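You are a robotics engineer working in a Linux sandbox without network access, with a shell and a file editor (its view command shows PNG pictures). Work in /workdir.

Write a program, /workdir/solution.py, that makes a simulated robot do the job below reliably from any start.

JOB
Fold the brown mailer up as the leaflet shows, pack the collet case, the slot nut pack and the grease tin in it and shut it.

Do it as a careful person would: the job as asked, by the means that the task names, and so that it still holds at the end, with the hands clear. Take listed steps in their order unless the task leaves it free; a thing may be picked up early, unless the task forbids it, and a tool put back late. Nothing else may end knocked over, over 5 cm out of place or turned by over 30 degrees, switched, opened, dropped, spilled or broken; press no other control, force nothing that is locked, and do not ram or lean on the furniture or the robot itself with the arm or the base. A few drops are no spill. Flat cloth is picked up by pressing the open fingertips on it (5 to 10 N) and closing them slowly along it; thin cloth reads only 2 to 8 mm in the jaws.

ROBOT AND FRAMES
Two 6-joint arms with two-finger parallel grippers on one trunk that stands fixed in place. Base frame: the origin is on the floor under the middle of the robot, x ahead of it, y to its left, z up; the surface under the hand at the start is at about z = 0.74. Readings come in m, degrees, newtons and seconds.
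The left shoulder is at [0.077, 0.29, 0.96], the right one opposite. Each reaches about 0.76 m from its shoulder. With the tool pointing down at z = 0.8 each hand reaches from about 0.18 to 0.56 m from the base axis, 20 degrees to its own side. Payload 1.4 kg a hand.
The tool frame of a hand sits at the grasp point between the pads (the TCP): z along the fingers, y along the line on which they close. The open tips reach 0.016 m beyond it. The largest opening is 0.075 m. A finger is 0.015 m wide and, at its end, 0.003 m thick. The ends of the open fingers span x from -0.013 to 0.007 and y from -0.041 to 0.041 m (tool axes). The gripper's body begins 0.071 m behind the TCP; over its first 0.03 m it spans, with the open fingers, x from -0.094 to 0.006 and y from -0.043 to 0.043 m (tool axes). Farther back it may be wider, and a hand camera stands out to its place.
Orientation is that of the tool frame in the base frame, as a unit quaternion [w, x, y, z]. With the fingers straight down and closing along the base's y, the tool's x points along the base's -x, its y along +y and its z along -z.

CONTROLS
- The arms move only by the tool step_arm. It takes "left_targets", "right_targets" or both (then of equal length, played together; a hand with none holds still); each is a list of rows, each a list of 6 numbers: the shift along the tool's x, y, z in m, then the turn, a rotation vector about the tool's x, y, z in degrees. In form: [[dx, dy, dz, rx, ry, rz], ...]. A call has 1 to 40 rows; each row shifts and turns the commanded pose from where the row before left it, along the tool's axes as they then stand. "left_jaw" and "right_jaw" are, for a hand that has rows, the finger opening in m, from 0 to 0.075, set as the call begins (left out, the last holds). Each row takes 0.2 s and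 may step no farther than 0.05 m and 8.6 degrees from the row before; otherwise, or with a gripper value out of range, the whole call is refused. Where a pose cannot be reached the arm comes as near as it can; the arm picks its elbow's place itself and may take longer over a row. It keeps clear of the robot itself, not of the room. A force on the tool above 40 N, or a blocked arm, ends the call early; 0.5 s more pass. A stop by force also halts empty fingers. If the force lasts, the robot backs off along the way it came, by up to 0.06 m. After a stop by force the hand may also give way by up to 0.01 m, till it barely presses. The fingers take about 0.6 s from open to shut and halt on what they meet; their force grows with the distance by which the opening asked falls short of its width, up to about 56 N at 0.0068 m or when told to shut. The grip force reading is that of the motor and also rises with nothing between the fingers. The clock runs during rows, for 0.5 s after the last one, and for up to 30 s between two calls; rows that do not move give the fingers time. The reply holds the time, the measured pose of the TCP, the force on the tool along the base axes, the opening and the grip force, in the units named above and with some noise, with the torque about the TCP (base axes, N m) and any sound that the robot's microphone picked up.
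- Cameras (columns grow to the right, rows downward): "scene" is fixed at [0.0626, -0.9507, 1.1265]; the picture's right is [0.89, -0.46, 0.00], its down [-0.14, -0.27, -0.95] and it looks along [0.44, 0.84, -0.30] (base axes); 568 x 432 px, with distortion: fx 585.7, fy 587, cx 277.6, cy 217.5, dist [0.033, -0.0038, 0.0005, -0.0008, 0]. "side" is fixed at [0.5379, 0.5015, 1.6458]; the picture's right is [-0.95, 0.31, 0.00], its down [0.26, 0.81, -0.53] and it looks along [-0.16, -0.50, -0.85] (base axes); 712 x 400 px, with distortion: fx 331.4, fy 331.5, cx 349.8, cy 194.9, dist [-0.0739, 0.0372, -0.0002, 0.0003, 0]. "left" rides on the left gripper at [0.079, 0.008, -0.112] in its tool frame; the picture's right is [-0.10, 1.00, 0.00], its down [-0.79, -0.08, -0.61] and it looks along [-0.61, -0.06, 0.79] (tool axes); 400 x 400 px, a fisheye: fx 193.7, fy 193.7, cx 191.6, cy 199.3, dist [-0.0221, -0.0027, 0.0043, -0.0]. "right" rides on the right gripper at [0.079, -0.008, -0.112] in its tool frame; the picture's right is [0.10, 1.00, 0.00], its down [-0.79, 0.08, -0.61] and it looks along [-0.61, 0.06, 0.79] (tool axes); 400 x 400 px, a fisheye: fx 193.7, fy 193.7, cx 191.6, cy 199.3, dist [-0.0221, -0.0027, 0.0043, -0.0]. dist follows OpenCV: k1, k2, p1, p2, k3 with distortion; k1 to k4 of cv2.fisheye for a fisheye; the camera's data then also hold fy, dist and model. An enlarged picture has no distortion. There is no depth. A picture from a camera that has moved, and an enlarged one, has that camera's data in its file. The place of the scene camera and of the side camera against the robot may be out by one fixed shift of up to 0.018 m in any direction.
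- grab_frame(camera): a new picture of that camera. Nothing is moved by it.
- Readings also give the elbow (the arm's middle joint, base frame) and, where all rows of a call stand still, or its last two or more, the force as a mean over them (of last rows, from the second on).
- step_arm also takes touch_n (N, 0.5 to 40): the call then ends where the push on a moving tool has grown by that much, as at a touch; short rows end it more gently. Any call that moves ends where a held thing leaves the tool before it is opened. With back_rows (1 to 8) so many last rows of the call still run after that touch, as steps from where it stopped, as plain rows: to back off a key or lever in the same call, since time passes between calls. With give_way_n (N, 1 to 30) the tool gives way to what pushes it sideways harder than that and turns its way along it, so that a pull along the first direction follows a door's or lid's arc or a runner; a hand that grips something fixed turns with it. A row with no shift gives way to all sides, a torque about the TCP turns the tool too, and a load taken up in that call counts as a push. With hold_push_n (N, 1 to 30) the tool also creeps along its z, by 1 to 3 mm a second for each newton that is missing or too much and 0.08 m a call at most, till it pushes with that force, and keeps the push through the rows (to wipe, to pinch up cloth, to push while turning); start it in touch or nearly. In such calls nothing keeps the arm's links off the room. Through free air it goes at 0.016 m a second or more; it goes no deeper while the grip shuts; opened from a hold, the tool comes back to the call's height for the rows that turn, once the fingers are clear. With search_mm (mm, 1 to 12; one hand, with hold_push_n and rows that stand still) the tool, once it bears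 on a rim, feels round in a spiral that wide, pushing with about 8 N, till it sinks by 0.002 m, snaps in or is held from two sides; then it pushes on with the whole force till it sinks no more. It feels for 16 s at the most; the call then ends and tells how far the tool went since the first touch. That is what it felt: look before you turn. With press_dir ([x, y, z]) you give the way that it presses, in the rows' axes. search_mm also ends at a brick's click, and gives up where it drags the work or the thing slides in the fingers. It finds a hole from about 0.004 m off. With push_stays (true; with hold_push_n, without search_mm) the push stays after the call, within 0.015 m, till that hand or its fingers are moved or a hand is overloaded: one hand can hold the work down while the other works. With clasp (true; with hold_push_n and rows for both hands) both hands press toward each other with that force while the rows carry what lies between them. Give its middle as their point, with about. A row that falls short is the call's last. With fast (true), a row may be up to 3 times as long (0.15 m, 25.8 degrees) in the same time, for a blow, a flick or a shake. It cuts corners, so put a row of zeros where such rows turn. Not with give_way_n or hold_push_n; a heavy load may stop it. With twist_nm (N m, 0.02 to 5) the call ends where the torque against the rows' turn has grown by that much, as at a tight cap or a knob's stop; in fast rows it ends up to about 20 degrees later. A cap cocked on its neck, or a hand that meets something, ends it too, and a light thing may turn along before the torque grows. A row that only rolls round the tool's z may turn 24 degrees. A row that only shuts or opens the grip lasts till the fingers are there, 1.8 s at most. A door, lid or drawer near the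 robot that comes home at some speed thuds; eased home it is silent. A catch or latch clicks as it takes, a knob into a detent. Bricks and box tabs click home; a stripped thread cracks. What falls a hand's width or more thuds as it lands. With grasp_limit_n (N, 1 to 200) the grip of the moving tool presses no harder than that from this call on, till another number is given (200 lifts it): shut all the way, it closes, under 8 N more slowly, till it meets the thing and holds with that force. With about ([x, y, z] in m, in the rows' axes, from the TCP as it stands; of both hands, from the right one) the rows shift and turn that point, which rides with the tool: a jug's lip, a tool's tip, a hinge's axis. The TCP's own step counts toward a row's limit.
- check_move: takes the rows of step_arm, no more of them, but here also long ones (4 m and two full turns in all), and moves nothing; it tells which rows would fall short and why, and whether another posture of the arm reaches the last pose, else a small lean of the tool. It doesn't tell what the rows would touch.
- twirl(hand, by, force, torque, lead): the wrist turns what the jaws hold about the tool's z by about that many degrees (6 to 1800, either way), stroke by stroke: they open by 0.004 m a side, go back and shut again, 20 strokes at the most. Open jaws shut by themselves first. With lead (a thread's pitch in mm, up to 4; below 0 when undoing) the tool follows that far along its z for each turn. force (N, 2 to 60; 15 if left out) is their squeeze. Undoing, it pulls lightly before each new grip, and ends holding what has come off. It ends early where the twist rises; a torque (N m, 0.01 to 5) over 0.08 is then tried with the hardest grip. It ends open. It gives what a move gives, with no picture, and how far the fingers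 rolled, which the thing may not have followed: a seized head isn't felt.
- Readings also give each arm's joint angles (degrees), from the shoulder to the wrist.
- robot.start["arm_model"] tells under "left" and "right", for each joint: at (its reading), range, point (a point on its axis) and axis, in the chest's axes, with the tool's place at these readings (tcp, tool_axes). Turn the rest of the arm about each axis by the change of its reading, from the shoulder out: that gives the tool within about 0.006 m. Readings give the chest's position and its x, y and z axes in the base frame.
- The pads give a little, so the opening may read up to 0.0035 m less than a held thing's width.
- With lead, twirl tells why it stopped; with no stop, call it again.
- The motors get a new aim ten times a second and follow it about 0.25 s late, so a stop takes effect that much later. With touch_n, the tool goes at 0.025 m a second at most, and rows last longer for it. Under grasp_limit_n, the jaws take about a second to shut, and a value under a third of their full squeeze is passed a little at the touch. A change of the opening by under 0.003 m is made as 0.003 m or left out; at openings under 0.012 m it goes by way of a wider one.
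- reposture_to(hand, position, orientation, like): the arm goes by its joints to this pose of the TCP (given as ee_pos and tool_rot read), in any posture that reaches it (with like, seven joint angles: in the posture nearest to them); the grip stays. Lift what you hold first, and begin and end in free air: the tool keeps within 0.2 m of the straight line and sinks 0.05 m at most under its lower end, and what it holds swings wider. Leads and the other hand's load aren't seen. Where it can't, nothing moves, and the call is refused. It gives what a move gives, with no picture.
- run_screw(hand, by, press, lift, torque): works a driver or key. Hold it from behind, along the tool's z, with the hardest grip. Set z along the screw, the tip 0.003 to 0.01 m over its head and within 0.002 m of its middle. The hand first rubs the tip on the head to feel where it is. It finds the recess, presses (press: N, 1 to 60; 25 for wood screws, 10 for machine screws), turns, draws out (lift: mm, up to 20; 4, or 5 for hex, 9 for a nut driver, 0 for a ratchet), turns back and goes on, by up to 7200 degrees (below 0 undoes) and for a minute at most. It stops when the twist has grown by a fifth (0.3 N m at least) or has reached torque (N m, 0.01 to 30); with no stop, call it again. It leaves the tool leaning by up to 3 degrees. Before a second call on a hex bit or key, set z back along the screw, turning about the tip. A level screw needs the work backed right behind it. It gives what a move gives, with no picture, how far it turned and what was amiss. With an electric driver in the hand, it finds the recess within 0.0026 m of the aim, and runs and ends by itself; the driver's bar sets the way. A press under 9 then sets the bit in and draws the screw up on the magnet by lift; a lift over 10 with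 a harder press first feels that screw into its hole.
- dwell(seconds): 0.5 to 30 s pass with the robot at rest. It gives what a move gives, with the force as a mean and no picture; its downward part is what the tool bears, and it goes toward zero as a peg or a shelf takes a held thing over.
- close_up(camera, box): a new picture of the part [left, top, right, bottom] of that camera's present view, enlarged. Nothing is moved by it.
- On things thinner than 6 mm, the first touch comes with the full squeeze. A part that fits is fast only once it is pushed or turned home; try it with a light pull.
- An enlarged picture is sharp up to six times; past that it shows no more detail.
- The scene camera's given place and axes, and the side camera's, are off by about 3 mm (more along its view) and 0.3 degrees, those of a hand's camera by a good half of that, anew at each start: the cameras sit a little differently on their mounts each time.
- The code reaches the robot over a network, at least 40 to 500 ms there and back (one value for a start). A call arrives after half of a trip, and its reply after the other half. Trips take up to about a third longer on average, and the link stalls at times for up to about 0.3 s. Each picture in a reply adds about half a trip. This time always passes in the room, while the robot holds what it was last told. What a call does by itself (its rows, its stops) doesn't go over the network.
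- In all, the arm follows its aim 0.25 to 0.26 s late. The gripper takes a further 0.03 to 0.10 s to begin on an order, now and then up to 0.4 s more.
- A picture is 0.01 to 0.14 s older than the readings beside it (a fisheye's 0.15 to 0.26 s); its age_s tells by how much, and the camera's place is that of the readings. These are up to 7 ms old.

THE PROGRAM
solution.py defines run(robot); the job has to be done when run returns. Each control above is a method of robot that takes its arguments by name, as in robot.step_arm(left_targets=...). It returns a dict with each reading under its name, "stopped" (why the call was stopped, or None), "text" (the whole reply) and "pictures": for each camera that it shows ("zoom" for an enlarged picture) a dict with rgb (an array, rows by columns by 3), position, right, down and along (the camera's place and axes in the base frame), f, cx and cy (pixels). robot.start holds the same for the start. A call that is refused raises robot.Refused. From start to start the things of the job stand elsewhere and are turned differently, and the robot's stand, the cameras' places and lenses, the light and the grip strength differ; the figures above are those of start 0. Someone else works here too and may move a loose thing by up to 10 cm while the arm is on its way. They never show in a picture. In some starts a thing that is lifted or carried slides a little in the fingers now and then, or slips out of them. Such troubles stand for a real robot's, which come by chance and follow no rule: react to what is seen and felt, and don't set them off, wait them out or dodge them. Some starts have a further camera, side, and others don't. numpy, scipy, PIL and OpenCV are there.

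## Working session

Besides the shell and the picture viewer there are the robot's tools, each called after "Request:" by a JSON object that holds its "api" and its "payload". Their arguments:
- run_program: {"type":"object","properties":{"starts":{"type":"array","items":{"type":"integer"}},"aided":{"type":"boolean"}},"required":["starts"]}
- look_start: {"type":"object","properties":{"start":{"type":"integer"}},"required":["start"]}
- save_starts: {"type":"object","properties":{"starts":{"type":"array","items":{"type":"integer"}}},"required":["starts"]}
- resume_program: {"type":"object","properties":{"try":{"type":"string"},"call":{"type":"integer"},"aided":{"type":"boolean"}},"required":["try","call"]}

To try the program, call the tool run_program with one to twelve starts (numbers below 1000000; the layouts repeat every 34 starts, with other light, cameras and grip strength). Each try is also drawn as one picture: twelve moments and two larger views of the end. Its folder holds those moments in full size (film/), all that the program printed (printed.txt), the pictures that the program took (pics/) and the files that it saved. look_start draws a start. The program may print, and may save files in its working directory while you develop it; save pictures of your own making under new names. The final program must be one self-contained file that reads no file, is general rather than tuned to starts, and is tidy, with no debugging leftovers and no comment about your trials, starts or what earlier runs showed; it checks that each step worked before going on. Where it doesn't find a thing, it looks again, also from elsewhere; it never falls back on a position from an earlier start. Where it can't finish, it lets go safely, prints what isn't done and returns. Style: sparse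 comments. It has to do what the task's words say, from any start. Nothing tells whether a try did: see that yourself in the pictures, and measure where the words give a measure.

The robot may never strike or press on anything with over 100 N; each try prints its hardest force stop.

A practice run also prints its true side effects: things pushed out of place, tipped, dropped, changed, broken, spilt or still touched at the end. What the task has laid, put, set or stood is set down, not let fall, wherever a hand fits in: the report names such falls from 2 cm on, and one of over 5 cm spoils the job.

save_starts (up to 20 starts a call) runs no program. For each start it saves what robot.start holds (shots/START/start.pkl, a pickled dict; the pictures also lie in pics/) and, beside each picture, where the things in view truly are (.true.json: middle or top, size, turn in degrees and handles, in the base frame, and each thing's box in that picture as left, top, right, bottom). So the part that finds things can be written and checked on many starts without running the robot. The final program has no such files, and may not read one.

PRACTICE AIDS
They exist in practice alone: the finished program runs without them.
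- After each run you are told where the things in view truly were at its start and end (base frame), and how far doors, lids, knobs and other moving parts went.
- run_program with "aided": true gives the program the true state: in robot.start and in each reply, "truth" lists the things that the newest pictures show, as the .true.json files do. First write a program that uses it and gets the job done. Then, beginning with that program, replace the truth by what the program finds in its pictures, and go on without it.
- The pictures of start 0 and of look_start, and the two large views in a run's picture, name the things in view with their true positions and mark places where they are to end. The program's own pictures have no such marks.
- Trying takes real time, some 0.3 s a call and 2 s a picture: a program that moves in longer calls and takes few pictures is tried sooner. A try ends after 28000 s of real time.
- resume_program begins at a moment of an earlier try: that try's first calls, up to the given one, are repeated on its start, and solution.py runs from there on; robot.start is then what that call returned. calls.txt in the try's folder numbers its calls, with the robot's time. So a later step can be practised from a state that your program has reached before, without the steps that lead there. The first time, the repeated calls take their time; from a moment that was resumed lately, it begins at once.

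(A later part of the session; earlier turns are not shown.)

```bash
cd /workdir; cat src/g_fold.py
```

```text
# ---------------------------------------------------------------- folding
# Card springs back, so walls and ears are bent to their stop at 140 degrees and held there for a while.
# Front wall, its ear, skew of the fingers, push, downward push.
FRONT_ROLL = ((0, 35, 6, 0, 0), (40, 34, 22, 0, 0), (70, 26, 42, 0, 0), (100, 6, 56, 0, 0), (120, 0, 58, 0, 0), (145, -3, 58, 0, 3))
# Back wall, lid, its wing, skew of the fingers, push, downward push.
BACK_ROLL = ((0, 0, 33, 20, 0, 0), (25, 3, 25, 5, 2, 0), (60, 4, 15, -15, 2, 0), (84, 4, 5, -23, 1.5, 0), (84, 4, 5, -23, 1, 3.5))
BACK_OVER = ((100, 4, 0, -27, 1, 4), (115, 2, -3, -27, 0, 4), (128, 3, -5, -27, 0, 4), (141, 4, -5, -27, 0, 5))
# Outer wall, wall top, inner wall, tilt and dip of the hand, jaw, push, reach along the inner wall, inward pull.
SIDE_SWEEP = ((8, 0, 0, 54, 9, 0, 0, 33, 0), (25, 5, 5, 54, 12, 0, .5, 33, 0), (45, 10, 6, 48, 22, 0, 1, 33, 0),
              (70, 16, 8, 33, 32, 12, 1, 33, 0), (90, 20, 10, 20, 36, 26, 1.5, 33, 0), (90, 38, 17, 12, 38, 50, 3, 28, 0))
SIDE_CREASE = ((90, 66, 17, 8, 38, 60, 3.5, 26, 1.4), (90, 82, 22, 4, 38, 60, 4, 28, 1.8), (90, 80, 20, 4, 38, 60, 2, 28, 1.8))
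SIDE_ROLL = ((90, 86, 42, 0, 38, 60, 3.5, 34, 1.5), (90, 88, 58, 0, 36, 56, 3, 42, 1))
SIDE = 'outer', 'top', 'inner'


def partway(stages, angle):
    """The stage at which the first column has this angle, and the stages that follow it."""
    return A([np.interp(angle, A(stages)[:, 0], column) for column in A(stages).T]), [stage for stage in stages if stage[0] > angle + 5]


class Folder(Mover):
    def hold(self, arm, u, v, R, force=14, over=45):
        """Press the card to the table with shut fingertips."""
        def pose(height, push=0):
            return self.at(arm, (u, v, height), R, CORNER, -push * UP)

        self.travel({arm: pose(over)}, {arm: 0})
        self.rig.move(arm, pose(14), rest=0)
        self.rig.move(arm, pose(3), pose(3, 3), pose(3, force), speed=25)
        tell(self, f'hold {u} {v} {force}', arm, CORNER)

    def hold_base(self, arm):
        self.hold(arm, -24, 3, lean(188, 44, 183), 11, 85)

    def leave_base(self, arm):
        self.shift(arm, (0, 0, 40), (-60, 0, 50), (-90, 0, 10), rest=0)

    def prise(self, arm, edge, length, turn, dip, angle, moment=110, press=6, jaw=75, give=12):
        """Lift a flat flap by friction, one pad pushing on its free edge while the other finger just clears the card."""
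        edge = A([*edge, 0.])
        crease = edge + ALONG * length

        def lying(gap, height=0, inward=0, down=0):
            return self.at(arm, edge - ALONG * gap + UP * height, R, at, ALONG * inward - UP * down)

        def arc(a, radius=length, press=0., torque=0.):
            out, up = UP * sin(a) - ALONG * cos(a), UP * cos(a) + ALONG * sin(a)
            return self.at(arm, crease + out * radius, R, at, torque * up - press * out)

        def lift(angles):
            self.rig.move(arm, *(arc(a, length, press, moment / length * min(1, a / give)) for a in angles), speed=40)
            along, _, up = self.local(arm, at) - crease
            tell(self, f'prised {np.degrees(np.arctan2(up, -along)):.0f} r{np.hypot(along, up):.0f}/{length}', arm, at)
            return np.degrees(np.arctan2(up, -along)), np.hypot(along, up)

        for clearance in (9.5, 6, 14):
            R = Rz(turn) @ askew(180, np.degrees(clearance / jaw), -90, dip)
            at = fingertip(R, -ALONG, jaw)
            self.travel({arm: lying(12, 35)}, {arm: jaw})
            self.rig.move(arm, lying(12, 10), rest=0)
            self.rig.move(arm, lying(12), lying(11, 0, 0, 3.5), lying(0, 0, 2, 3.5), lying(0, 0, press + 1, 3), speed=25)
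            now, radius = lift((8, 16, 24))
            if radius > length - 13:
                break
            self.rig.move(arm, arc(35, radius), lying(12, 35), speed=50)
        else:
            raise Trouble('the finger slips off the edge')
        now, radius = lift(np.arange(32, angle + 1, 8))
        if angle - 16 < now < angle - 3:
            now, radius = lift([2 * angle - now])
        self.rig.move(arm, arc(now - 3), arc(now - 10, length + 16), arc(now - 10, length + 36), speed=40)
        tell(self, 'let go')
        if now > angle + 9:
            raise Trouble('the finger slips off the edge')

    def fork(self, panel, angles, spot, skew, push=0, down=0):
        """The left jaws on both faces of a flap, the fingers turned by `skew` in its plane."""
        pose = self.on_panel(self.left, panel, angles, (*spot, 0), aim((cos(skew), sin(skew), 0), A([0, -1, 0])), TIP, UP * push)
        pose.push -= UP * down
        return pose

    def wing_fork(self, back, lid, wing, *how):
        return self.fork('wingL', {'back': back, 'lid': lid, 'wingL': wing}, (-102, 160), *how)

    def ear_fork(self, front, ear, *how):
        return self.fork('front earL', {'front': front, 'front earL': ear}, (-108, -79), *how)

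    def pinch(self, fork, wall):
        """Slip one finger under a raised flap and shut the other on it."""
        def pose(out, height):
            return Pose(fork.place + self.axes @ (-out, 0, height), fork.R)

        rig, arm = self.rig, self.left
        self.travel({arm: pose(40, 30)}, {arm: np.interp(wall, (0, 25), (24, 40))})
        rig.move(arm, pose(40, 3.5), speed=40)
        rig.settle(arm)
        rig.move(arm, pose(0, 3), speed=40)
        rig.grip(arm, 0)
        tell(self, 'shut', arm)
        self.still_pinched(arm)

    def still_pinched(self, arm):
        if not 1 < arm.width < 5:
            raise Trouble('the card is not between the fingers')

    def raise_front(self):
        """Take the front wall by its left ear and roll it up."""
        rig, (L, R), front = self.rig, self.arms, max(self.angles['front'], 0)
        start, stages = partway(FRONT_ROLL, front * (front > 6))
        self.hold(R, -30, 15, lean(185, 38, 185), 14)
        if front + self.angles['front earL'] < 20:
            self.prise(L, (-140, -75), 50, 0, 3, 40, 55, 4.5)
        self.pinch(self.ear_fork(*start), front)
        rig.move(L, *(self.ear_fork(*stage) for stage in stages), speed=50)
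        tell(self, 'over', L)
        self.still_pinched(L)
        rig.wait(16)
        rig.move(L, self.ear_fork(110, 0, 58), self.ear_fork(86, 0, 58), speed=50)
        rig.grip(L, 30)
        self.shift(L, (-35, 0, 55))
        self.shift(R, UP * 45, rest=0)
        tell(self, 'out')

    def raise_back(self):
        """Take the lid by its left wing and roll it up, and the back wall with it."""
        rig, (L, R), back = self.rig, self.arms, max(self.angles['back'], 0)
        start, stages = partway(BACK_ROLL, back * (back > 6))
        if back < 10:
            self.hold(R, -45, 162, lean(232, 36, -80), 12)
            if self.angles['wingL'] < 20:
                self.prise(L, (-125.8, 168), 44, 0, 22, 40)
            self.pinch(self.wing_fork(*BACK_ROLL[0]), 0)
            self.shift(R, UP * 80, rest=0)
        self.hold(R, -50, 0, lean(188, 45, 195), 14, 70)
        if back >= 10:
            self.pinch(self.wing_fork(back, self.angles['lid'], *start[2:4]), back)
        rig.move(L, *(self.wing_fork(*stage) for stage in stages), speed=50)
        tell(self, 'up', L)
        self.still_pinched(L)
        self.shift(R, (0, 0, 30), (-170, -20, 30), rest=0)
        rig.move(L, *(self.wing_fork(*stage) for stage in BACK_OVER), speed=50)
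        tell(self, 'over', L)
        self.still_pinched(L)
        rig.wait(14)
        rig.move(L, self.wing_fork(120, 0, -5, -27, 0, 2), self.wing_fork(100, 0, -3, -27, 0, 1), self.wing_fork(88, -2, 0, -27), speed=50)
        rig.grip(L, 30)
        self.shift(L, (-60, -10, 25))
        tell(self, 'out')

    def fold_ear(self, arm, wall):
        """Push an ear round to its stop with the fingertips, so that it comes to rest near square."""
        s, name = (1 if wall == 'back' else -1), wall + ' earL'

        def pose(a, push=0., beyond=0, lift=0):
            late = np.clip((a - 30) / 50, 0, 1)
            turn, shift = panel_frames({wall: 82 + 8 * late, name: a})[name]
            if s > 0:
                R, at, radius = lean(230 - 10 * late, 50 + 5 * late, 302 + 8 * late), TIP + (1 - late) * A([7, 0, -16]), 49 - 13 * late
            else:
                R, at, radius = lean(185, 45, 190), TIP, 36
            place = turn @ (-90 - radius - beyond, s * (75 - (4 - 2 * s) * late), -2 - 3 * late) + shift + UP * lift
            return self.at(arm, place, R, at, turn @ (push * A([.8 * (1 - late), -.4 * late, 0]) * (s > 0) + push * UP))

        gap = -3 if s > 0 else -20
        self.travel({arm: pose(gap, 0, 30, 60)}, {arm: 0})
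        self.rig.move(arm, pose(gap, 0, 30), pose(gap, 0, 8), speed=60)
        self.rig.move(arm, pose(0, .5), pose(30, 1), *(pose(a, 1.5) for a in (60, 90, 115, 142)), speed=45)
        tell(self, 'ear', arm)
        self.rig.wait(8)
        self.rig.move(arm, pose(130), pose(100), pose(70), pose(60, 0, 40, 20), pose(60, 0, 50, 70), speed=60)
        tell(self, 'out')

    def hook(self, arm, u, v):
        """A fingertip behind the lid's wing."""
        R = lean(195, 66, 195)
        return self.at(arm, (u, v, 114), R, fingertip(R, A([0, 1, 0]), 75) * [0, 1, 1])

    def erect(self):
        """Folding the ears has leant both walls outward: nudge them upright again."""
        (L, R), poke = self.arms, lean(180, 25, 180)

        def stage(u, v, front, height=40):
            return self.hook(L, u, v), self.at(R, (-55, front, height), poke, fingertip(poke, A([0, -1, 0]), 50) * [0, 1, 1])

        behind = np.interp(self.angles['back'], (55, 72), (160, 118))
        self.travel(dict(zip((L, R), stage(-165, behind, -82, 90))), {L: 75, R: 50})
        for stages in ([(-108, behind, -82), (-108, 50, -55)], [(-108, 75, -70), (-108, 100, -82), (-165, 100, -82, 90)]):
            self.rig.lines(dict(zip((L, R), zip(*(stage(*s) for s in stages)))), speed=60)
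            tell(self, 'erect')

    def on_side(self, arm, outer, top, inner, R, jaw, push=0., reach=33, lift=0, finger=ALONG):
        """A fingertip on the outer face of a side's inner wall."""
        return self.on_panel(arm, 'innerL', {'outerL': outer, 'topL': top, 'innerL': inner}, (-153.1 - reach, -3, lift - 3),
                             R, fingertip(R, finger, jaw) * [0, 1, 1], UP * push, True)

    def side_angles(self, arm):
        """How far a side's outer wall is raised, and how far its inner wall is bent against that."""
        outer, top, inner = (self.angles[name + END[arm.side]] for name in SIDE)
        return A([outer, top + inner])

    def lift_side(self, arm):
        """Get one finger under a flat side and crease it up far enough for the shut fingers."""
        def scoop(outer, reach, lift=0, push=0):
            top = max(outer / 10, bent * (outer > 10))
            return self.on_side(arm, outer, top, outer / 10, Rz(24) @ askew(180, 52, -90, 8), 32, push, reach, lift, -ALONG)

        raised, bent = self.side_angles(arm)
        if raised + bent < 14:
            self.prise(arm, (-204.2, 0), 54, 10, 8, 56, 125, 7, 52, 24)
        self.travel({arm: scoop(0, 72, 35)}, {arm: 32})
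        self.rig.move(arm, scoop(0, 68, 14), scoop(0, 64, 6.5), speed=25)
        self.rig.settle(arm)
        self.rig.move(arm, scoop(0, 44, 6.5), scoop(3, 37, 1), speed=30)
        tip = scoop(0, 0).at * [1, arm.side, 1]
        tell(self, 'under', arm, tip)
        if self.local(arm, tip)[0] < -199:
            raise Trouble('the finger does not get under the side')
        self.rig.move(arm, scoop(20, 35, 0, 1), scoop(40, 35, 0, 1), scoop(60, 35, 0, 1), scoop(40, 35), scoop(20, 37), scoop(10, 70), speed=55)
        tell(self, 'scooped')

    def clamp(self, arm, u, z, down=0, v=3, ahead=0.):
        return self.at(arm, (u, v, z), askew(180, 0, -90, 38), TIP, down * A([0, ahead, -1]))

    def hold_wall(self, arm):
        """Grip a finished side wall and bear down on it."""
        self.travel({arm: self.clamp(arm, -90, 75)}, {arm: 34})
        self.rig.move(arm, self.clamp(arm, -90, 14), speed=60)
        self.rig.move(arm, self.clamp(arm, -90, 14), jaw=3, rest=4)
        self.rig.move(arm, self.clamp(arm, -90, 14, 9), speed=30)
        tell(self, 'wall held', arm)

    def straddle(self, arm):
        """Bear on the card with open fingers, one on either side of a pair of ears."""
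        self.travel({arm: self.clamp(arm, -95, 75, 0, 6)}, {arm: 44})
        self.rig.move(arm, self.clamp(arm, -95, 16, 0, 6), speed=60, rest=0)
        self.rig.move(arm, *(self.clamp(arm, -95, 6, push, 6) for push in (0, 3, 11)), speed=25)
        tell(self, 'straddle', arm)

    def hold_ears(self, arm, v):
        """Pinch the tips of both ears lightly and draw them down, which sets the front and back walls upright."""
        height = np.interp(min(self.angles['front'], self.angles['back']), (72, 81), (22, 15))
        self.let_go(arm, 0)
        self.rig.move(arm, self.clamp(arm, -95, 32, 0, v), self.clamp(arm, -94, height, 0, v), speed=60)
        self.rig.settle(arm)
        self.rig.move(arm, self.clamp(arm, -93, height, 0, v), jaw=0, rest=14, squeeze=8)
        tell(self, 'ears', arm)
        self.rig.move(arm, *(self.clamp(arm, -93, z, push, v) for z, push in ((height - 4, 3), (6, 7), (5, 10))), speed=25)
        tell(self, 'ears held', arm)

    def set_walls(self, arm):
        """The first side needs the other hand to hold the long walls upright."""
        if arm is self.right:
            self.hold_ears(self.left, 6.5)

    @contextmanager
    def slack(self, arm):
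        """Let the long walls of the first side open a little for a while, so that the wall top gets in between them."""
        rig, other = self.rig, self.left
        if arm is self.right:
            free = self.local(other)[2] + .44 * other.force[2]
            rig.move(other, self.clamp(other, -93, free - 2, 0, 6.5), self.clamp(other, -93, free + 3, 0, 6.5), speed=25, rest=2)
            tell(self, 'slack', other)
        yield
        if arm is self.right:
            rig.move(other, self.clamp(other, -93, 6, 3, 6.5), self.clamp(other, -93, 5, 8, 6.5), speed=25)
            tell(self, 'down', other)

    def let_go(self, arm, rise):
        self.shift(arm, UP)
        self.rig.grip(arm, 44, 3)
        if rise:
            self.shift(arm, (0, -rise / 8, rise), speed=80)

    def lock_side(self, arm, clicks, first):
        """Squeeze a rolled side together and push down until the pads slip, which drags both tabs home."""
        rig, other = self.rig, self.other(arm)

        def stroke():
            rig.move(arm, self.clamp(arm, -89, 21), jaw=6.5, speed=30, rest=4)
            tell(self, f'shut {arm.squeeze}', arm)
            for limit in (17, 14, 12, 10, 9, 7.5):
                if arm.squeeze > 21:
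                    rig.grip(arm, 12.5)
                    rig.move(arm, self.clamp(arm, -89, 21), jaw=0, speed=30, rest=8, squeeze=limit)
                    tell(self, f'eased {arm.squeeze}', arm)
            for push in range(10, 40, 4):
                if rig.clicks < clicks and 7 < arm.width < 11 and self.local(arm)[2] > 7 and arm.force[2] < 28:
                    rig.move(arm, self.clamp(arm, -89, 21 - push / 4, push, ahead=.25), speed=15)
                    tell(self, f'slid {push}', arm)

        with suppress(Trouble):
            rig.move(arm, self.clamp(arm, -80, 18), jaw=34, speed=30, rest=2)
        for v in (None, 2.5, 10.5, None, 6.5, None):
            with suppress(Trouble):
                stroke()
            missed = arm.width < 7
            with suppress(Trouble):
                rig.move(arm, self.clamp(arm, -89, max(self.local(arm)[2], 5)), speed=30)
            if rig.clicks >= clicks or missed:
                break
            with suppress(Trouble):
                rig.move(arm, self.clamp(arm, -89, 21), jaw=12.5, speed=30, rest=2)
                if first and v:
                    self.hold_ears(other, v)
        with suppress(Trouble):
            rig.move(arm, self.clamp(arm, -89, 18), jaw=60, speed=30, rest=3)
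        rig.move(arm, self.clamp(arm, -89, 75), speed=60)

    def catch_side(self, arm):
        """Take up a rolled side that has sprung open, and crease its top anew with one finger laid across it."""
        def pose(u, z, tilt, jaw, inward=0, down=0, finger=-ALONG):
            R = Ry(-tilt) @ askew(180, 0, -90, 34 - tilt / 3)
            return self.at(arm, (u, 0, z), R, fingertip(R, finger, jaw) * [0, 1, 1], A([inward, 0, -down]))

        def through(*stages):
            for stage in stages:
                self.rig.move(arm, pose(*stage), jaw=stage[3], speed=40)
                tell(self, f'(90, caught {stage[:6]}', arm)

        self.travel({arm: pose(-165, 70, 35, 70)}, {arm: 70})
        through((-160, 36, 35, 70), (-97, 36, 35, 70), (-97, 34, 15, 50), (-97, 24, 0, 40))
        self.set_walls(arm)
        through((-96, 30, 25, 60, 2), (-95, 38, 58, 60, 2.5), (-95, 38, 58, 32, 2.5), (-95, 28, 58, 32, 2.5, 6), (-78, 54, 58, 48, 2.5, 8, ALONG))
        with self.slack(arm):
            through((-77, 50, 58, 48, 2, 24, ALONG))
        through((-77, 52, 58, 48, 2.5, 6, ALONG), (-95, 28, 58, 34, 2.5, 3), (-96, 32, 35, 46, 2), (-96, 34, 15, 50, 2), (-97, 22, 0, 44))

    def sweep_side(self, arm, reached):
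        """Sweep a side up with one fingertip and roll its inner wall over the ears."""
        raised, bent = self.side_angles(arm)

        def pose(outer, top, inner, tilt, dip, jaw, push, reach, inward, lift=0):
            R = Rz(np.interp(outer, (25, 70), (24, 0))) @ Ry(-tilt) @ askew(180, 0, -90, dip)
            pose = self.on_side(arm, outer, max(top, (bent - inner) * (outer > 20)), inner, R, jaw, push, reach, lift)
            pose.push += self.axes @ ALONG * arm.side * inward
            return pose

        def through(stages):
            for stage in stages:
                self.rig.move(arm, pose(*stage), jaw=stage[5], speed=50, rest=0)
            tell(self, f'{stage}', arm, pose(*stage).at * [1, arm.side, 1])

        if raised > 25:
            start, stages = partway(SIDE_SWEEP[:-1], raised)
            self.travel({arm: pose(*start[:6], 0, 33, 0, -35)}, {arm: start[5]})
            through([start, *stages, SIDE_SWEEP[-1]])
        else:
            self.lift_side(arm)
            through([(8, 0, 0, 54, 9, 0, 0, 70, 0), *SIDE_SWEEP])
        reached((52, 15), (35, 20), (12, 10))
        self.set_walls(arm)
        with self.slack(arm):
            through(SIDE_CREASE)
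        through(SIDE_ROLL)

    def roll_side(self, arm, clicks, expected):
        """Roll a side in and lock it while the other hand holds the far end; `expected` follows how far it has got."""
        other, first, end = self.other(arm), arm is self.right, END[arm.side]

        def reached(*angles):
            expected.update(zip((name + end for name in SIDE), angles))

        reached(*((self.angles[name + end], doubt) for name, doubt in zip(SIDE, (10, 12, 2))))
        if first:
            expected.update({'back': (80, 6), 'front': (82, 6)})
            self.square_up(self.stations[1])
            self.straddle(other)
        else:
            self.hold_wall(other)
        if self.side_angles(arm).sum() > 135:
            self.catch_side(arm)
        else:
            self.sweep_side(arm, reached)
        reached((70, 20), (60, 20), (80, 25))
        try:
            self.lock_side(arm, clicks, first)
        finally:
            if self.rig.clicks >= clicks:
                reached((90, 2), (81, 0), (99, 0))
                expected.update({'back': (88, 4), 'front': (88, 4), 'front ear' + end: (90, 0), 'back ear' + end: (90, 0)})
        self.let_go(other, 75)
        tell(self, 'out')

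    def carry_box(self, goal):
        """Both hands hold the side walls and slide the box."""
        def hands(*places, **options):
            self.rig.lines({arm: [self.clamp(arm, *place) for place in places] for arm in self.arms}, **options)

        self.travel({arm: self.clamp(arm, -90, 75) for arm in self.arms}, {arm: 34 for arm in self.arms})
        hands((-90, 14), speed=60)
        hands((-90, 14), jaws={arm: 4 for arm in self.arms}, rest=4)
        self.locate(np.r_[goal, self.state[3:]])
        hands((-90, 15), speed=30, rest=2)
        hands((-90, 14), jaws={arm: 34 for arm in self.arms}, rest=4)
        hands((-90, 80), speed=60)

    def stand(self, least, *names):
        return all(self.angles[name] > least for name in names)

    def fold_front(self):
        self.attempt('raising the front wall', self.raise_front, {'front': (82, 12), 'front earL': (0, 10)}, lambda: self.stand(70, 'front'), 4)

    def fold_back(self):
        def step():
            self.square_up(self.stations[0])
            self.raise_back()

        self.attempt('raising the back wall', step, {'back': (81, 12), 'lid': (0, 6), 'wingL': (0, 10)}, lambda: self.stand(70, 'back'), 4)

    def fold_ears(self):
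        def unfolded(arm):
            return [wall for wall in ('back', 'front') if not self.stand(least - 4 * (wall == 'front'), f'{wall} ear{END[arm.side]}')]

        def step(arm):
            self.square_up(self.stations[1])
            self.hold_base(self.other(arm))
            for wall in unfolded(arm):
                self.fold_ear(arm, wall)
            self.leave_base(self.other(arm))

        def erect(least):
            self.attempt('setting the walls upright', self.erect, {'back': (81, 6), 'front': (82, 6)},
                         lambda: self.stand(least, 'back', 'front'), 2, needed=False)

        for least in (75, 75, 70, 65):
            for arm in self.arms:
                expected = {'back': (74, 6), 'front': (77, 6), **{f'{wall} ear{END[arm.side]}': (82, 10) for wall in unfolded(arm)}}
                erect(66)
                self.attempt('folding the ears in', lambda: step(arm), expected, lambda: not unfolded(arm), 1, needed=False)
            erect(79)
            if not any(map(unfolded, self.arms)):
                return
        raise Trouble('the ears do not stay folded in')

    def fold_sides(self):
        for arm in (self.right, self.left):
            clicks, expected = self.rig.clicks + 2, {}
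            self.attempt('rolling a side wall in', lambda: self.roll_side(arm, clicks, expected), expected, lambda: self.rig.clicks >= clicks, 5)
        station = self.stations[2]
        self.attempt('squaring the box up', lambda: self.carry_box(station.goal), None, lambda: station.suits(self.state), 2, needed=False)
```

```bash
cd /workdir; cat src/e_job.py src/f_move.py
```

```text
# ---------------------------------------------------------------- the job: where things are, and looking at them
# Poses near the mailer are written for the left hand in the mailer's frame and mirrored for the right.
CORNER = A([6, 0, 16.])
ALONG = A([1, 0, 0.])
MIDDLE = A([0, 45, 0.])
END = {LEFT: 'L', RIGHT: 'R'}
SIGHTS = ((180, 30, -90, 380), (-90, 25, -90, 360), (225, 45, 300, 340), (170, 55, 250, 330), (180, 50, 180, 330),
          (150, 40, 170, 330), (200, 12, 200, 290), (-90, 35, 180, 340), (-20, 20, -90, 280), (200, 25, 320, 300))


def flat(x, y, yaw):
    return np.r_[x, y, yaw, np.zeros(len(CREASES))]


class Job:
    def __init__(self, robot):
        self.rig = Rig(robot)
        self.arms = self.left, self.right = self.rig.arms
        self.views = [View(arm, robot.start['pictures'][arm.name]) for arm in self.arms]
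        self.things = [Thing('collet case', 'blue', (64, 42, 20), (49, -3), -10), Thing('slot nut pack', 'white', (56, 38, 22), (-51, -5), 10),
                       Thing('grease tin', 'red', (44, 44, 19), (-2, -12), 0)]
        self.bench, self.stations, self.slips = None, (), []
        self.locate(flat(380, 0, -90))

    def locate(self, state):
        self.state, self.centre, self.axes = np.r_[state[:2], wrap(state[2]), state[3:]], A([*state[:2], 0]), Rz(state[2])
        self.angles = dict(zip(CREASES, state[3:]))
        points = rims(state)[0]
        self.raised = points[points[:, 2] > 10]

    def other(self, arm):
        return self.right if arm is self.left else self.left

    def at(self, arm, place, R, at=TIP, push=NO_FORCE):
        axes, hand = self.axes * [arm.side, 1, 1], A([1, arm.side, 1])
        return Pose(self.centre + axes @ place, axes @ R * hand, at * hand, axes @ push)

    def local(self, arm, at=TIP):
        return (arm.point(at * A([1, arm.side, 1])) - self.centre) @ self.axes * [arm.side, 1, 1]

    def on_panel(self, arm, name, angles, place, R, at=TIP, push=NO_FORCE, upright=False):
        """A pose given in the flat frame of a panel; an upright hand does not turn with the panel."""
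        turn, shift = panel_frames(angles)[name]
        return self.at(arm, turn @ place + shift, R if upright else turn @ R, at, turn @ push)

    def shift(self, arm, *steps, **options):
        """Let off any push, then move the hand on by these steps without turning it."""
        p, R = arm.pose(arm.goal)
        places = p + R @ TIP + np.cumsum([(0, 0, 0), *steps], 0) * [arm.side, 1, 1] @ self.axes.T
        if arm.push.any():
            with suppress(Trouble):
                self.rig.move(arm, Pose(places[0], R), rest=0)
        self.rig.move(arm, *(Pose(place, R) for place in places[1:]), **options)

    def room(self, arm, q, jaw=75, floor=-20, things=()):
        """Least distance of the hand from the room, the robot's mounting plate, raised panels and things."""
        centres, radii = hull(arm.side, q, jaw)
        x, _, z = centres.T
        plate = np.hypot(np.maximum(x - 150, 0), np.maximum(abs(z - 130) - 35, 0))
        gap = np.minimum.reduce([self.bench.room(centres), np.r_[plate[:-4], 4 * [999]], z - floor])
        for points in (self.raised, *(thing.points() for thing in things)):
            if len(points):
                gap = np.minimum(gap, np.linalg.norm(centres[:, None] - points, axis=2).min(1))
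        return (gap - radii).min()

    def ease(self, arm, pose, **more):
        """How freely the arm takes a pose: its room in mm, or twice its leeway in degrees if that is less."""
        q = inverse(arm.side, *pose.tool())
        q = q - arm.fix[:6]
        return 2 * leeway(q) if leeway(q) < 0 else min(2 * leeway(q), self.room(arm, q + arm.fix[:6], **more))

    def rest(self, arm):
        return Pose((300, 330 * arm.side, 205), lean(180, 0, 180))

    def travel(self, goals, jaws=None, rest=1):
        """Swing through free air, by way of a higher pose or the rest pose where the direct way is not free."""
        def lack(arm, *poses):
            joints = [arm.goal + arm.fix[:6], *(inverse(arm.side, *pose.tool()) for pose in poses)]
            rooms = [self.room(arm, q, floor=25) for a, b in zip(joints, joints[1:]) for q in np.linspace(a, b, 9)]
            return max(0, min(rooms[0] - 3, rooms[-1] - 3, 20) - min(rooms), *(-leeway(q) - 4 for q in joints[1:-1]))

        for arm, goal in goals.items():
            p, R = arm.pose(arm.goal)
            up, over, home = Pose(p + UP * 50, R, np.zeros(3)), Pose(goal.place + UP * 50, goal.R, goal.at), self.rest(arm)
            ways = (), (up,), (over,), (up, over), (home,), (up, home), (home, over), (up, home, over)
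            way = next((way for way in ways if not lack(arm, *way, goal)), None)
            for pose in min(ways, key=lambda way: lack(arm, *way, goal)) if way is None else way:
                self.rig.swing({arm: pose})
        self.rig.swing(goals, jaws, rest)

    def look(self, arm):
        return View(arm, self.rig.call('grab_frame', camera=arm.name)['pictures'][arm.name])

    def sight(self, arm, target, toward, tilt, camera, distance):
        """A pose from which the hand's camera sees the target above its fingers."""
        R = Rz(-90) * [arm.side, 1, 1] @ lean(toward, tilt, camera) * [1, arm.side, 1]
        return Pose(target, R, arm.mount[0] + A([-.39, 0, .92]) * distance)

    def tour(self, arm):
        """Views of the flat mailer from as many postures of one arm as the room allows."""
        target, views = np.clip(self.centre + self.axes @ MIDDLE, (330, -50, 0), (430, 120, 0)), []
        for sight in SIGHTS:
            poses = (self.sight(arm, target + step, *sight) for step in ((0, 0, 0), (-40, 0, 0), (40, 0, 0), (0, 60, 0), (-40, 60, 0), (-80, 30, 0)))
            pose = next((pose for pose in poses if self.ease(arm, pose, floor=40) > 18 and self.clear_of_leaflet(arm, pose)), None)
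            if pose:
                with suppress(Trouble):
                    self.travel({arm: pose}, rest=2)
                    arm.learn_lag()
                    views.append(self.look(arm))
        self.travel({arm: self.rest(arm)})
        return views

    def look_from_both_sides(self, nearer=0):
        middle, poses = np.clip(self.centre + self.axes @ MIDDLE, (370, -60, 0), (450, 140, 0)), {}
        for arm in self.arms:
            R = askew(90 * arm.side, 30, 180, 8)
            choice = [Pose(middle + (x - nearer, arm.side * 205, 190), R) for x in (25, 0, -25, -50, -75, -100)]
            poses[arm] = max(choice, key=lambda pose: min(self.ease(arm, pose), 20))
        self.travel(poses, {arm: 75 for arm in poses}, rest=2)
        return [self.look(arm) for arm in poses]

    def survey(self):
        """Find the bench and the mailer, and calibrate both arms on the flat mailer."""
        self.bench = Bench(self.views)
        for tries_left in (2, 1, 0):
            self.locate(find_flat_mailer(self.views))
            self.travel({arm: self.rest(arm) for arm in self.arms}, {arm: 75 for arm in self.arms})
            self.views += self.tour(self.left) + self.tour(self.right) + self.look_from_both_sides()
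            state = self.state.copy()
            good = calibrate(self.views, state)
            tell(self, f'good {[int(view in good) for view in self.views]}')
            # The last look of the left hand agrees only if the mailer has lain still all along.
            if min(sum(view.arm is arm for view in good) for arm in self.arms) > 3 and (self.views[-2] in good or not tries_left):
                self.locate(state)
                self.bench = Bench(self.views)
                return
            for arm in self.arms:
                arm.fix = np.zeros(18)
            self.views = self.look_from_both_sides(40)
        raise Trouble('the flat mailer is not seen well enough to calibrate the arms')

    def clear_of_leaflet(self, arm, pose):
        centres, radii = hull(arm.side, inverse(arm.side, *pose.tool()), 75)
        return (self.bench.room(centres) - radii).min() > 50

    def inspect(self, changed=None):
        """Look from both sides and fit the mailer; `changed` gives the expected angle and its spread for creases just worked."""
        before, guess, spread = self.state, self.state.copy(), np.r_[8, 8, 4, np.full(len(CREASES), 2.)]
        for name, (angle, doubt) in (changed or {}).items():
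            guess[3 + CREASES.index(name)], spread[3 + CREASES.index(name)] = angle, doubt
        self.locate(guess)
        for nearer in (0, 50, 25):
            try:
                self.views = self.look_from_both_sides(nearer)
            except Trouble as trouble:
                print(f'looking at the mailer: {trouble}')
                self.back_off()
                continue
            for start, doubt in self.hunches(guess, spread):
                state, wrong = fit_mailer(self.views, start, doubt, np.r_[start[:3], before[3:]])
                tell(self, f'fit {wrong:.3f}') if wrong > .008 else 0
                if wrong < .015:
                    return self.locate(state)
        self.locate(before)
        raise Trouble('the mailer does not look as it should')

    def hunches(self, guess, spread):
        """Where to start fitting the mailer, and how freely: as expected first, then ever farther afield."""
        yield guess, spread
        if abs(guess[3:]).max() < 30:
            yield np.r_[find_flat_mailer(self.views)[:3], guess[3:]], np.maximum(spread, 4)
        yield guess, np.r_[48, 48, 24, spread[3:]]
        yield guess, np.r_[24, 24, 12, np.where(spread[3:] > 0, np.maximum(2 * spread[3:], 12), 0)]

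    def back_off(self):
        """Let go and draw both hands out of the work."""
        for arm in sorted(self.arms, key=lambda arm: np.linalg.norm(arm.push)):
            arm.goal, arm.push = arm.q, NO_FORCE
            if arm.point()[2] < 170 or self.room(arm, arm.q) < 10:
                with suppress(Trouble):
                    self.rig.send({arm: [arm.row(arm.q)] * 4}, {arm: arm.width + 16})
                place, R = arm.point(), arm.pose()[1]
                back, out = -45 * R[:, 2], A([0, 50 * arm.side, 0])
                ways = [[Pose(place + step, R), Pose(place + step + UP * 60, R)] for step in (back, back / 2 + UP * 20, out + UP * 20, out + 30 * ALONG)]
                with suppress(Trouble):
                    self.rig.move(arm, *max(ways, key=lambda way: min(self.ease(arm, way[1]), self.ease(arm, way[0]) + 20, 15)), speed=60)
            arm.adrift = True

    def attempt(self, what, step, expected, done, tries=3, needed=True):
        """Do a step and look at the mailer, again if need be, until the step's result shows."""
        for _ in range(tries):
            if done():
                return
            try:
                step()
            except Trouble as trouble:
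                print(f'{what}: {trouble}')
                self.back_off()
            self.inspect(expected)
        if needed and not done():
            raise Trouble(f'{what} failed')


# ---------------------------------------------------------------- making room and bringing the mailer round
DIP = 26
BITE = 11
# Places on the flat mailer's edge that a fingertip can push, with the edge's outward direction.
EDGES = [(s * u, v, 90 - s * (90 - normal)) for s in (1, -1) for u, v, normal in (
    (204.2, 0, 0), (140, 76, 0), (140, -76, 0), (125.8, 171, 0), (128, 95.5, 60), (128, -95.5, -60), (104, 196.7, 70),
    (50, -106.6, -90), (40, 257.3, 90))]
# Where the fingers come low while folding.
LANES = [(s * u, v) for s in (1, -1) for u, v in ((235, -25), (235, 35), (170, -75), (170, 60), (160, 170), (0, 260), (110, 260))]


def clasps():
    """Pairs of edge places that face each other, with the direction from the first to the second and the edges' own."""
    for *a, out_a in EDGES:
        for *b, out_b in EDGES:
            way = np.degrees(np.arctan2(b[1] - a[1], b[0] - a[0]))
            skews = wrap(A([out_a + 180, out_b]) - way)
            if abs(skews).max() < 24 and a != b:
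                yield A([(*a, 0), (*b, 0)]), way, skews


def distance_to(states, spots):
    """For each cell of the table, how far it is from the mailer in these states and from fingers at these spots."""
    free = np.ones(GRID.shape[:2], 'u1')
    for state in states:
        for outline in np.split(rims(state)[0], CUTS):
            cv2.fillPoly(free, [cells(outline)[:, ::-1].copy()], 0)
    for spot in spots:
        cv2.circle(free, cells(spot)[::-1].tolist(), 35 // CELL, 0, -1)
    return cv2.distanceTransform(free, cv2.DIST_L2, 5) * CELL


class Station:
    """Where the mailer may lie for a step: ranges of x and y, and spheres round it (u, v, z, radius) that must clear the room."""

    def __init__(self, bench, xs, ys, outposts, wish):
        self.bench, self.outposts = bench, A(outposts, float)
        self.xs, self.ys = np.maximum(xs, bench.near + 85), np.minimum(ys, bench.left - 250)
        places = [A([x, y, -90]) for x in np.linspace(*self.xs, 5) for y in np.linspace(*self.ys, 12)]
        self.goal = max(places, key=lambda place: self.room(place) - np.linalg.norm((place[:2] - wish[:2]) * (.3, .06)))

    def room(self, state):
        centres = self.outposts[:, :3] @ Rz(state[2]).T + (*state[:2], 0)
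        return min((self.bench.room(centres) - self.outposts[:, 3]).min(), 22)

    def suits(self, state):
        x, y, yaw = state[:3]
        return (self.xs[0] - 5 < x < self.xs[1] + 9 and self.ys[0] - 18 < y < self.ys[1] + 10 and abs(yaw + 90) < 4.5
                and self.room(state) > self.room(self.goal) - 9)


class Mover(Job):
    def find(self, thing, arm=None):
        """Make sure where a thing lies: from where the arm stands, else in the last views, else by looking around."""
        def seen(views):
            if thing.place is not None and thing.refine(views):
                return True
            thing.search(views, self.bench.on_table(GRID) & (self.bench.off_leaflet(GRID) > 15))
            return thing.place is not None and thing.refine(views)

        last = thing.place
        if seen([self.look(arm)] if arm else self.views):
            return
        targets = [(x, y, 0) for y in (-250, 300, 0, -450) for x in (400, 520)]
        for target in targets if last is None else [last, *targets]:
            hand = self.left if target[1] > self.centre[1] else self.right
            poses = [self.sight(hand, target, *sight) for sight in SIGHTS]
            pose = max(poses, key=lambda pose: min(self.ease(hand, pose, floor=60), 25))
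            if self.ease(hand, pose, floor=60) > 10:
                self.travel({self.other(hand): self.rest(self.other(hand))})
                self.travel({hand: pose}, rest=2)
                if seen([self.look(hand)]):
                    return
        raise Trouble(f'the {thing.name} is not to be found')

    def grasp(self, thing, place, heading, dip, height=0, push=0):
        """Jaws across a thing, the camera toward `heading`; the tool point is the middle of its underside."""
        R = askew(heading - 90, 0, heading, dip)
        at = TIP + R.T @ Rz(heading) @ A([(-15 - thing.berth[1]) * dip / DIP, 0, BITE - thing.size[2]])
        return Pose(place + UP * height, R, at, -push * UP)

    def grasp_ease(self, arm, thing, place, heading, dip):
        others = [other for other in self.things if other is not thing and other.place is not None]
        low = self.ease(arm, self.grasp(thing, place, heading, dip), jaw=thing.size[1] + 22, things=others)
        return low if low < 0 else min(low, self.ease(arm, self.grasp(thing, place, heading, dip, 60)))

    def best_grasp(self, thing, dips, arms):
        """The arm, heading and dip that take a thing most freely, and how freely."""
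        headings = range(60, 301, 20) if thing.round else (thing.yaw % 360, (thing.yaw + 180) % 360)
        options = [(arm, heading, dip) for arm in arms for heading in headings for dip in dips]
        ease, _, best = max((min(self.grasp_ease(arm, thing, thing.place, heading, dip), 22) - abs(dip - DIP) / 12 - abs(heading - 180) / 90
                             + arm.side * (thing.place[1] - 30) / 80, -k, (arm, heading, dip)) for k, (arm, heading, dip) in enumerate(options))
        return best, self.grasp_ease(best[0], thing, thing.place, *best[1:])

    def holds(self, arm, thing):
        return thing.size[1] - 4 < arm.width < thing.size[1] + 3

    def carry(self, arm, thing, *waypoints, **options):
        if self.holds(arm, thing):
            self.rig.move(arm, *waypoints, **options)
        if not self.holds(arm, thing):
            raise Trouble(f'the {thing.name} is not in the hand')

    def pick_up(self, thing, dips, arms, height):
        """Look at a thing from close by, take it and lift it; returns arm, heading and dip, or None if no grasp is free."""
        for _ in range(8):
            (arm, heading, dip), ease = self.best_grasp(thing, dips, arms)
            if ease < 3:
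                return None
            place, yaw, opening = thing.place, thing.yaw, thing.size[1] + 22
            self.travel({self.other(arm): self.rest(self.other(arm))})
            self.travel({arm: self.grasp(thing, place, heading, dip, 60)}, {arm: opening}, rest=2)
            self.find(thing, arm)
            turn = 0 if thing.round else wrap(2 * (thing.yaw - yaw)) / 2
            if np.linalg.norm(thing.place - place) > 15 or abs(turn) > 15:
                continue
            place, heading = thing.place, heading + turn
            with suppress(Trouble):
                self.rig.move(arm, self.grasp(thing, place, heading, dip, 28), speed=60, rest=0)
                self.rig.settle(arm)
                self.rig.move(arm, self.grasp(thing, place, heading, dip), speed=30)
                self.rig.grip(arm, thing.size[1] - 4.5, 5)
                self.carry(arm, thing, self.grasp(thing, place, heading, dip, height), speed=60)
                return arm, heading, dip
            self.rig.grip(arm, 75)
            self.rig.move(arm, self.grasp(thing, place, heading, dip, 70), speed=60, rest=2)
            self.find(thing, arm)
        raise Trouble(f'the {thing.name} cannot be picked up')

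    def put_down(self, arm, thing, dip):
        """Lower a thing to the table where it is, if the hand still has it, and lift the hand."""
        at, (p, R) = self.grasp(thing, UP, 0, dip).at, arm.pose(arm.goal)
        thing.place, thing.yaw = (p + R @ at) * (1, 1, 0), np.degrees(np.arctan2(R[1, 0], R[0, 0]))
        if self.holds(arm, thing):
            low = Pose(thing.place, R, at)
            with suppress(Trouble):
                self.rig.move(arm, low, Pose(thing.place, R, at, -3 * UP), speed=25)
            self.rig.move(arm, low, jaw=thing.size[1] + 16, rest=3)
        self.rig.move(arm, Pose(thing.place + UP * 60, R, at), speed=60, rest=2)

    def park(self, thing, now, later):
        """Set a thing down where it is out of the way now and, if it can be, later as well."""
        held = self.pick_up(thing, (DIP, 38, 12, 0, -15), self.arms, 40)
        if not held:
            raise Trouble(f'the {thing.name} is out of reach')
        arm, heading, dip = held
        start, apart = thing.place, np.full(now.shape, 130.)
        for other in self.things:
            if other is not thing and other.place is not None:
                apart = np.minimum(apart, np.linalg.norm(GRID - other.place, axis=2))
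        merit = np.minimum(later, 75) + apart / 3 - np.linalg.norm(GRID - start, axis=2) / 25 + np.minimum(self.bench.room(GRID), 130) / 6
        merit[(now < thing.radius + 18) | (apart < 85) | ~self.bench.on_table(GRID, thing.radius + 15)] = -np.inf
        spots, merit = GRID[::4, ::4].reshape(-1, 3), merit[::4, ::4].ravel()
        order = np.argsort(-merit)[:np.isfinite(merit).sum()]
        choices = ((spot, turn, bow) for spot in spots[order] for turn in (180, 180 - 35 * arm.side, 180 - 70 * arm.side, 180 + 35 * arm.side)
                   if min(self.grasp_ease(arm, thing, spot, turn, d) for d in (dip, DIP)) > 14 for bow in (0, 50, 100))
        for spot, turn, bow in choices:
            way = [self.grasp(thing, start + (spot - start) * s - ALONG * bow * sin(180 * s ** .6), heading + (turn - heading) * s, dip, 40)
                   for s in np.linspace(0, 1, 10)[1:]]
            if min(self.ease(arm, pose, jaw=thing.size[1]) for pose in way) > 2 and self.bench.room(A([pose.place for pose in way])).min() > thing.radius:
                break
        else:
            spot, turn, way = start, heading, [self.grasp(thing, start, heading, dip, 40)]
        with suppress(Trouble):
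            self.carry(arm, thing, *way, self.grasp(thing, spot, turn, dip, 12), speed=90, rest=0)
        self.put_down(arm, thing, dip)
        self.find(thing, arm)
        if spot is start:
            raise Trouble(f'there is no room to put the {thing.name} aside')

    def clear(self, now, later):
        """Move aside whatever lies in the area needed now; True if anything had to be moved."""
        moved = False
        for _ in range(8):
            blocking = [thing for thing in self.things if now[tuple(cells(thing.place))] < thing.radius + 6]
            if not blocking:
                return moved
            self.park(max(blocking, key=lambda thing: self.best_grasp(thing, (DIP, 12), self.arms)[1]), now, later)
            moved = True
        raise Trouble('the things cannot be got out of the way')

    def pad(self, arm, clasp, state, dip, gap=0, height=0, down=0., squeeze=0., pull=NO_FORCE):
        """The outer finger's pad against the flat mailer's edge."""
        (spots, way, skews), axes, k = clasp, Rz(state[2]), self.arms.index(arm)
        R, inward = Rz(skews[k]) @ askew(way + 90 + 90 * arm.side, 7, way - 90, dip), arm.side * unit(spots[1] - spots[0])
        place = (*state[:2], height) + axes @ (spots[k] - inward * gap)
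        return Pose(place, axes @ R, fingertip(R, -inward, 75), axes @ inward * squeeze + pull - down * UP)

    def stroke(self, clasp, path):
        """How far along a path this clasp can take the mailer, and each hand's dip."""
        def reach(arm, dip):
            for k, state in enumerate(path):
                pose = self.pad(arm, clasp, state, dip, 8)
                if abs(wrap(state[2] + clasp[1] + 90)) > 48 or not self.bench.on_table(pose.place, 12) or self.ease(arm, pose) < 9:
                    return k
            return len(path)

        best = [max((reach(arm, dip), -dip) for dip in (3, 14, 26)) for arm in self.arms]
        return min(best)[0] - 1, [-dip for _, dip in best]

    def routes(self, goal):
        """Ways to the goal on which the mailer clears the leaflet and the wall, the shortest first."""
        def middle(state):
            return A([*(state[:2] + (Rz(state[2]) @ MIDDLE)[:2]), state[2]])

        def room(path):
            return min(self.bench.room(outline @ Rz(yaw).T + (x, y, 0)).min() for x, y, yaw in path)

        outline, start, end = rims(flat(0, 0, 0))[0][::4], middle(self.state), middle(goal)
        end[2] = start[2] + wrap(end[2] - start[2])
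        turns = [start[:2], end[:2], *((x, end[1] + y) for x in np.minimum((400, 440), self.bench.wall - 238) for y in (-40, 0, 40, 80, 120))]
        ways = [[start, end], *([start, (*turn, start[2]), (*turn, end[2]), end] for turn in turns)]
        ways += [[start, (*turn, (start[2] + end[2]) / 2), end] for turn in turns[2:]]
        paths = []
        for way in map(A, ways):
            path = [start]
            for a, b in zip(way, way[1:]):
                path += list(np.linspace(a, b, 1 + int(np.ceil(np.linalg.norm((b - a) / (25, 25, 7)))))[1:])
            paths.append(A([(*(point[:2] - (Rz(point[2]) @ MIDDLE)[:2]), point[2]) for point in path]))
        least = min(room(paths[0][[0, -1]]) - 2, 10)
        return sorted((path for path in paths if room(path) > least), key=len)

    def plan(self, goal):
        """The strokes that bring the mailer to its goal: each a clasp, the dips and a path."""
        plans = []
        for path in self.routes(goal):
            strokes = []
            while len(path) > 1:
                _, (steps, dips), clasp = max(((found[0] - abs(clasp[2]).max() / 10 - 5 * self.slips.count(clasp[0].tolist()) + 3 * (found[0] == len(path) - 1), found, clasp) for clasp in clasps()
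                                               for found in [self.stroke(clasp, path)]), key=lambda choice: (choice[1][0] > 0, choice[0]))
                if steps < 1:
                    break
                strokes.append((clasp, dips, path[:steps + 1]))
                path = path[steps:]
            else:
                plans.append(strokes)
                if len(strokes) == 1 or len(plans) == 3:
                    break
        if not plans:
            raise Trouble('the mailer cannot be brought within reach')
        return min(plans, key=len)

    def drag(self, clasp, dips, path):
        """Clasp the flat mailer between two finger pads and slide it along a path."""
        def hands(state, *how, pulls=(NO_FORCE, NO_FORCE)):
            return {arm: self.pad(arm, clasp, state, dip, *how, pull=pull) for arm, dip, pull in zip(self.arms, dips, pulls)}

        def through(*stages, **options):
            return self.rig.lines({arm: [stage[arm] for stage in stages] for arm in self.arms}, **options)

        here, end = path[0], path[-1]
        self.travel(hands(here, 9, 45), {arm: 75 for arm in self.arms})
        through(hands(here, 9, 10), rest=0)
        through(hands(here, 9, 0), hands(here, 9, 0, 3), speed=25)
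        through(hands(here, 0, 0, 3, 2), hands(here, 0, 0, 2, 6), speed=25)
        for k, (a, b) in enumerate(zip(path, path[1:])):
            tips = [arm.point(pose.at) for arm, pose in hands(a).items()]
            tell(self, f'span {np.linalg.norm(tips[1] - tips[0]) - np.linalg.norm(clasp[0][1] - clasp[0][0]):.0f} z {tips[0][2]:.1f} {tips[1][2]:.1f}') if k < 2 else 0
            if np.linalg.norm(tips[1] - tips[0]) < np.linalg.norm(clasp[0][1] - clasp[0][0]) - 32:
                raise Trouble('a finger slips off the edge')
            steps = (*(b - a)[:2], 0) + clasp[0] @ (Rz(b[2]) - Rz(a[2])).T
            through(hands(b, 0, 0, 1, 6, pulls=[.8 * step / (np.linalg.norm(step) + 2) for step in steps]), speed=60, rest=0)
            self.locate(np.r_[b, self.state[3:]])
        through(hands(end, 0, 0, .8, 5), hands(end, 0, 2, 0, 1), hands(end, 10, 4), hands(end, 14, 45), speed=50)

    def choose_stations(self):
        """Where the mailer is to lie while its long walls are raised, for its ears and sides, and for packing."""
        first = Station(self.bench, (376, 388), (20, 75), ((126, 202, 86, 22), (235, 60, 20, 10), (140, 105, 0, 5), (77, 257, 0, 0)), (384, 35))
        second = Station(self.bench, (362, 386), (20, 135), ((274, 85, 58, 22), (304, 37, 47, 22), (326, 22, 41, 22)), first.goal)
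        third = Station(self.bench, (390, 394), (20, 70), ((228, 23, 72, 22), (283, 73, 176, 26)), (392, 35))
        self.stations = first, second, third

    def square_up(self, station):
        """Slide the mailer, one or both long walls raised, by the ends of its flat sides."""
        def slide():
            count = 2 + int(np.linalg.norm((self.state[:3] - station.goal) / (25, 25, 7)))
            self.drag((A([(-204.2, 0, 0), (204.2, 0, 0)]), 0, (0, 0)), (3, 3), np.linspace(self.state[:3], station.goal, count))

        if all(abs(self.angles['outer' + end]) + abs(self.angles['top' + end] + self.angles['inner' + end]) < 7 for end in 'LR'):
            self.attempt('squaring the mailer up', slide, None, lambda: station.suits(self.state), 2, needed=False)

    def arrange(self):
        """Bring the mailer before the robot with its lid away from it, and put the things out of the way."""
        self.choose_stations()
        goal, second = (station.goal for station in self.stations[:2])
        lanes = [(x, y, 0) + Rz(yaw) @ (u, v, 0) for x, y, yaw in (goal, second) for u, v in LANES]
        for _ in range(20):
            for thing in self.things:
                self.find(thing)
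            if self.stations[0].suits(self.state):
                self.work_area = distance_to([self.state, flat(*second)], lanes)
                if not self.clear(self.work_area, self.work_area):
                    return
                self.inspect()
                continue
            strokes = self.plan(goal)
            areas = [([flat(*state) for state in path], [self.pad(arm, clasp, state, 0, 8).place for state in path for arm in self.arms])
                     for clasp, _, path in strokes]
            later = distance_to(sum((area[0] for area in areas), [flat(*second)]), sum((area[1] for area in areas), lanes))
            if self.clear(distance_to(*areas[0]), later):
                self.inspect()
                continue
            clasp, dips, path = strokes[0]
            try:
                self.drag(clasp, dips, path)
            except Trouble as trouble:
                print(f'sliding the mailer: {trouble}')
                self.back_off()
            self.inspect()
            if (abs(wrap(self.state[:3] - path[-1])) > (20, 20, 8)).any():
                self.slips.append(clasp[0].tolist())
        raise Trouble('the mailer cannot be brought into place')
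```

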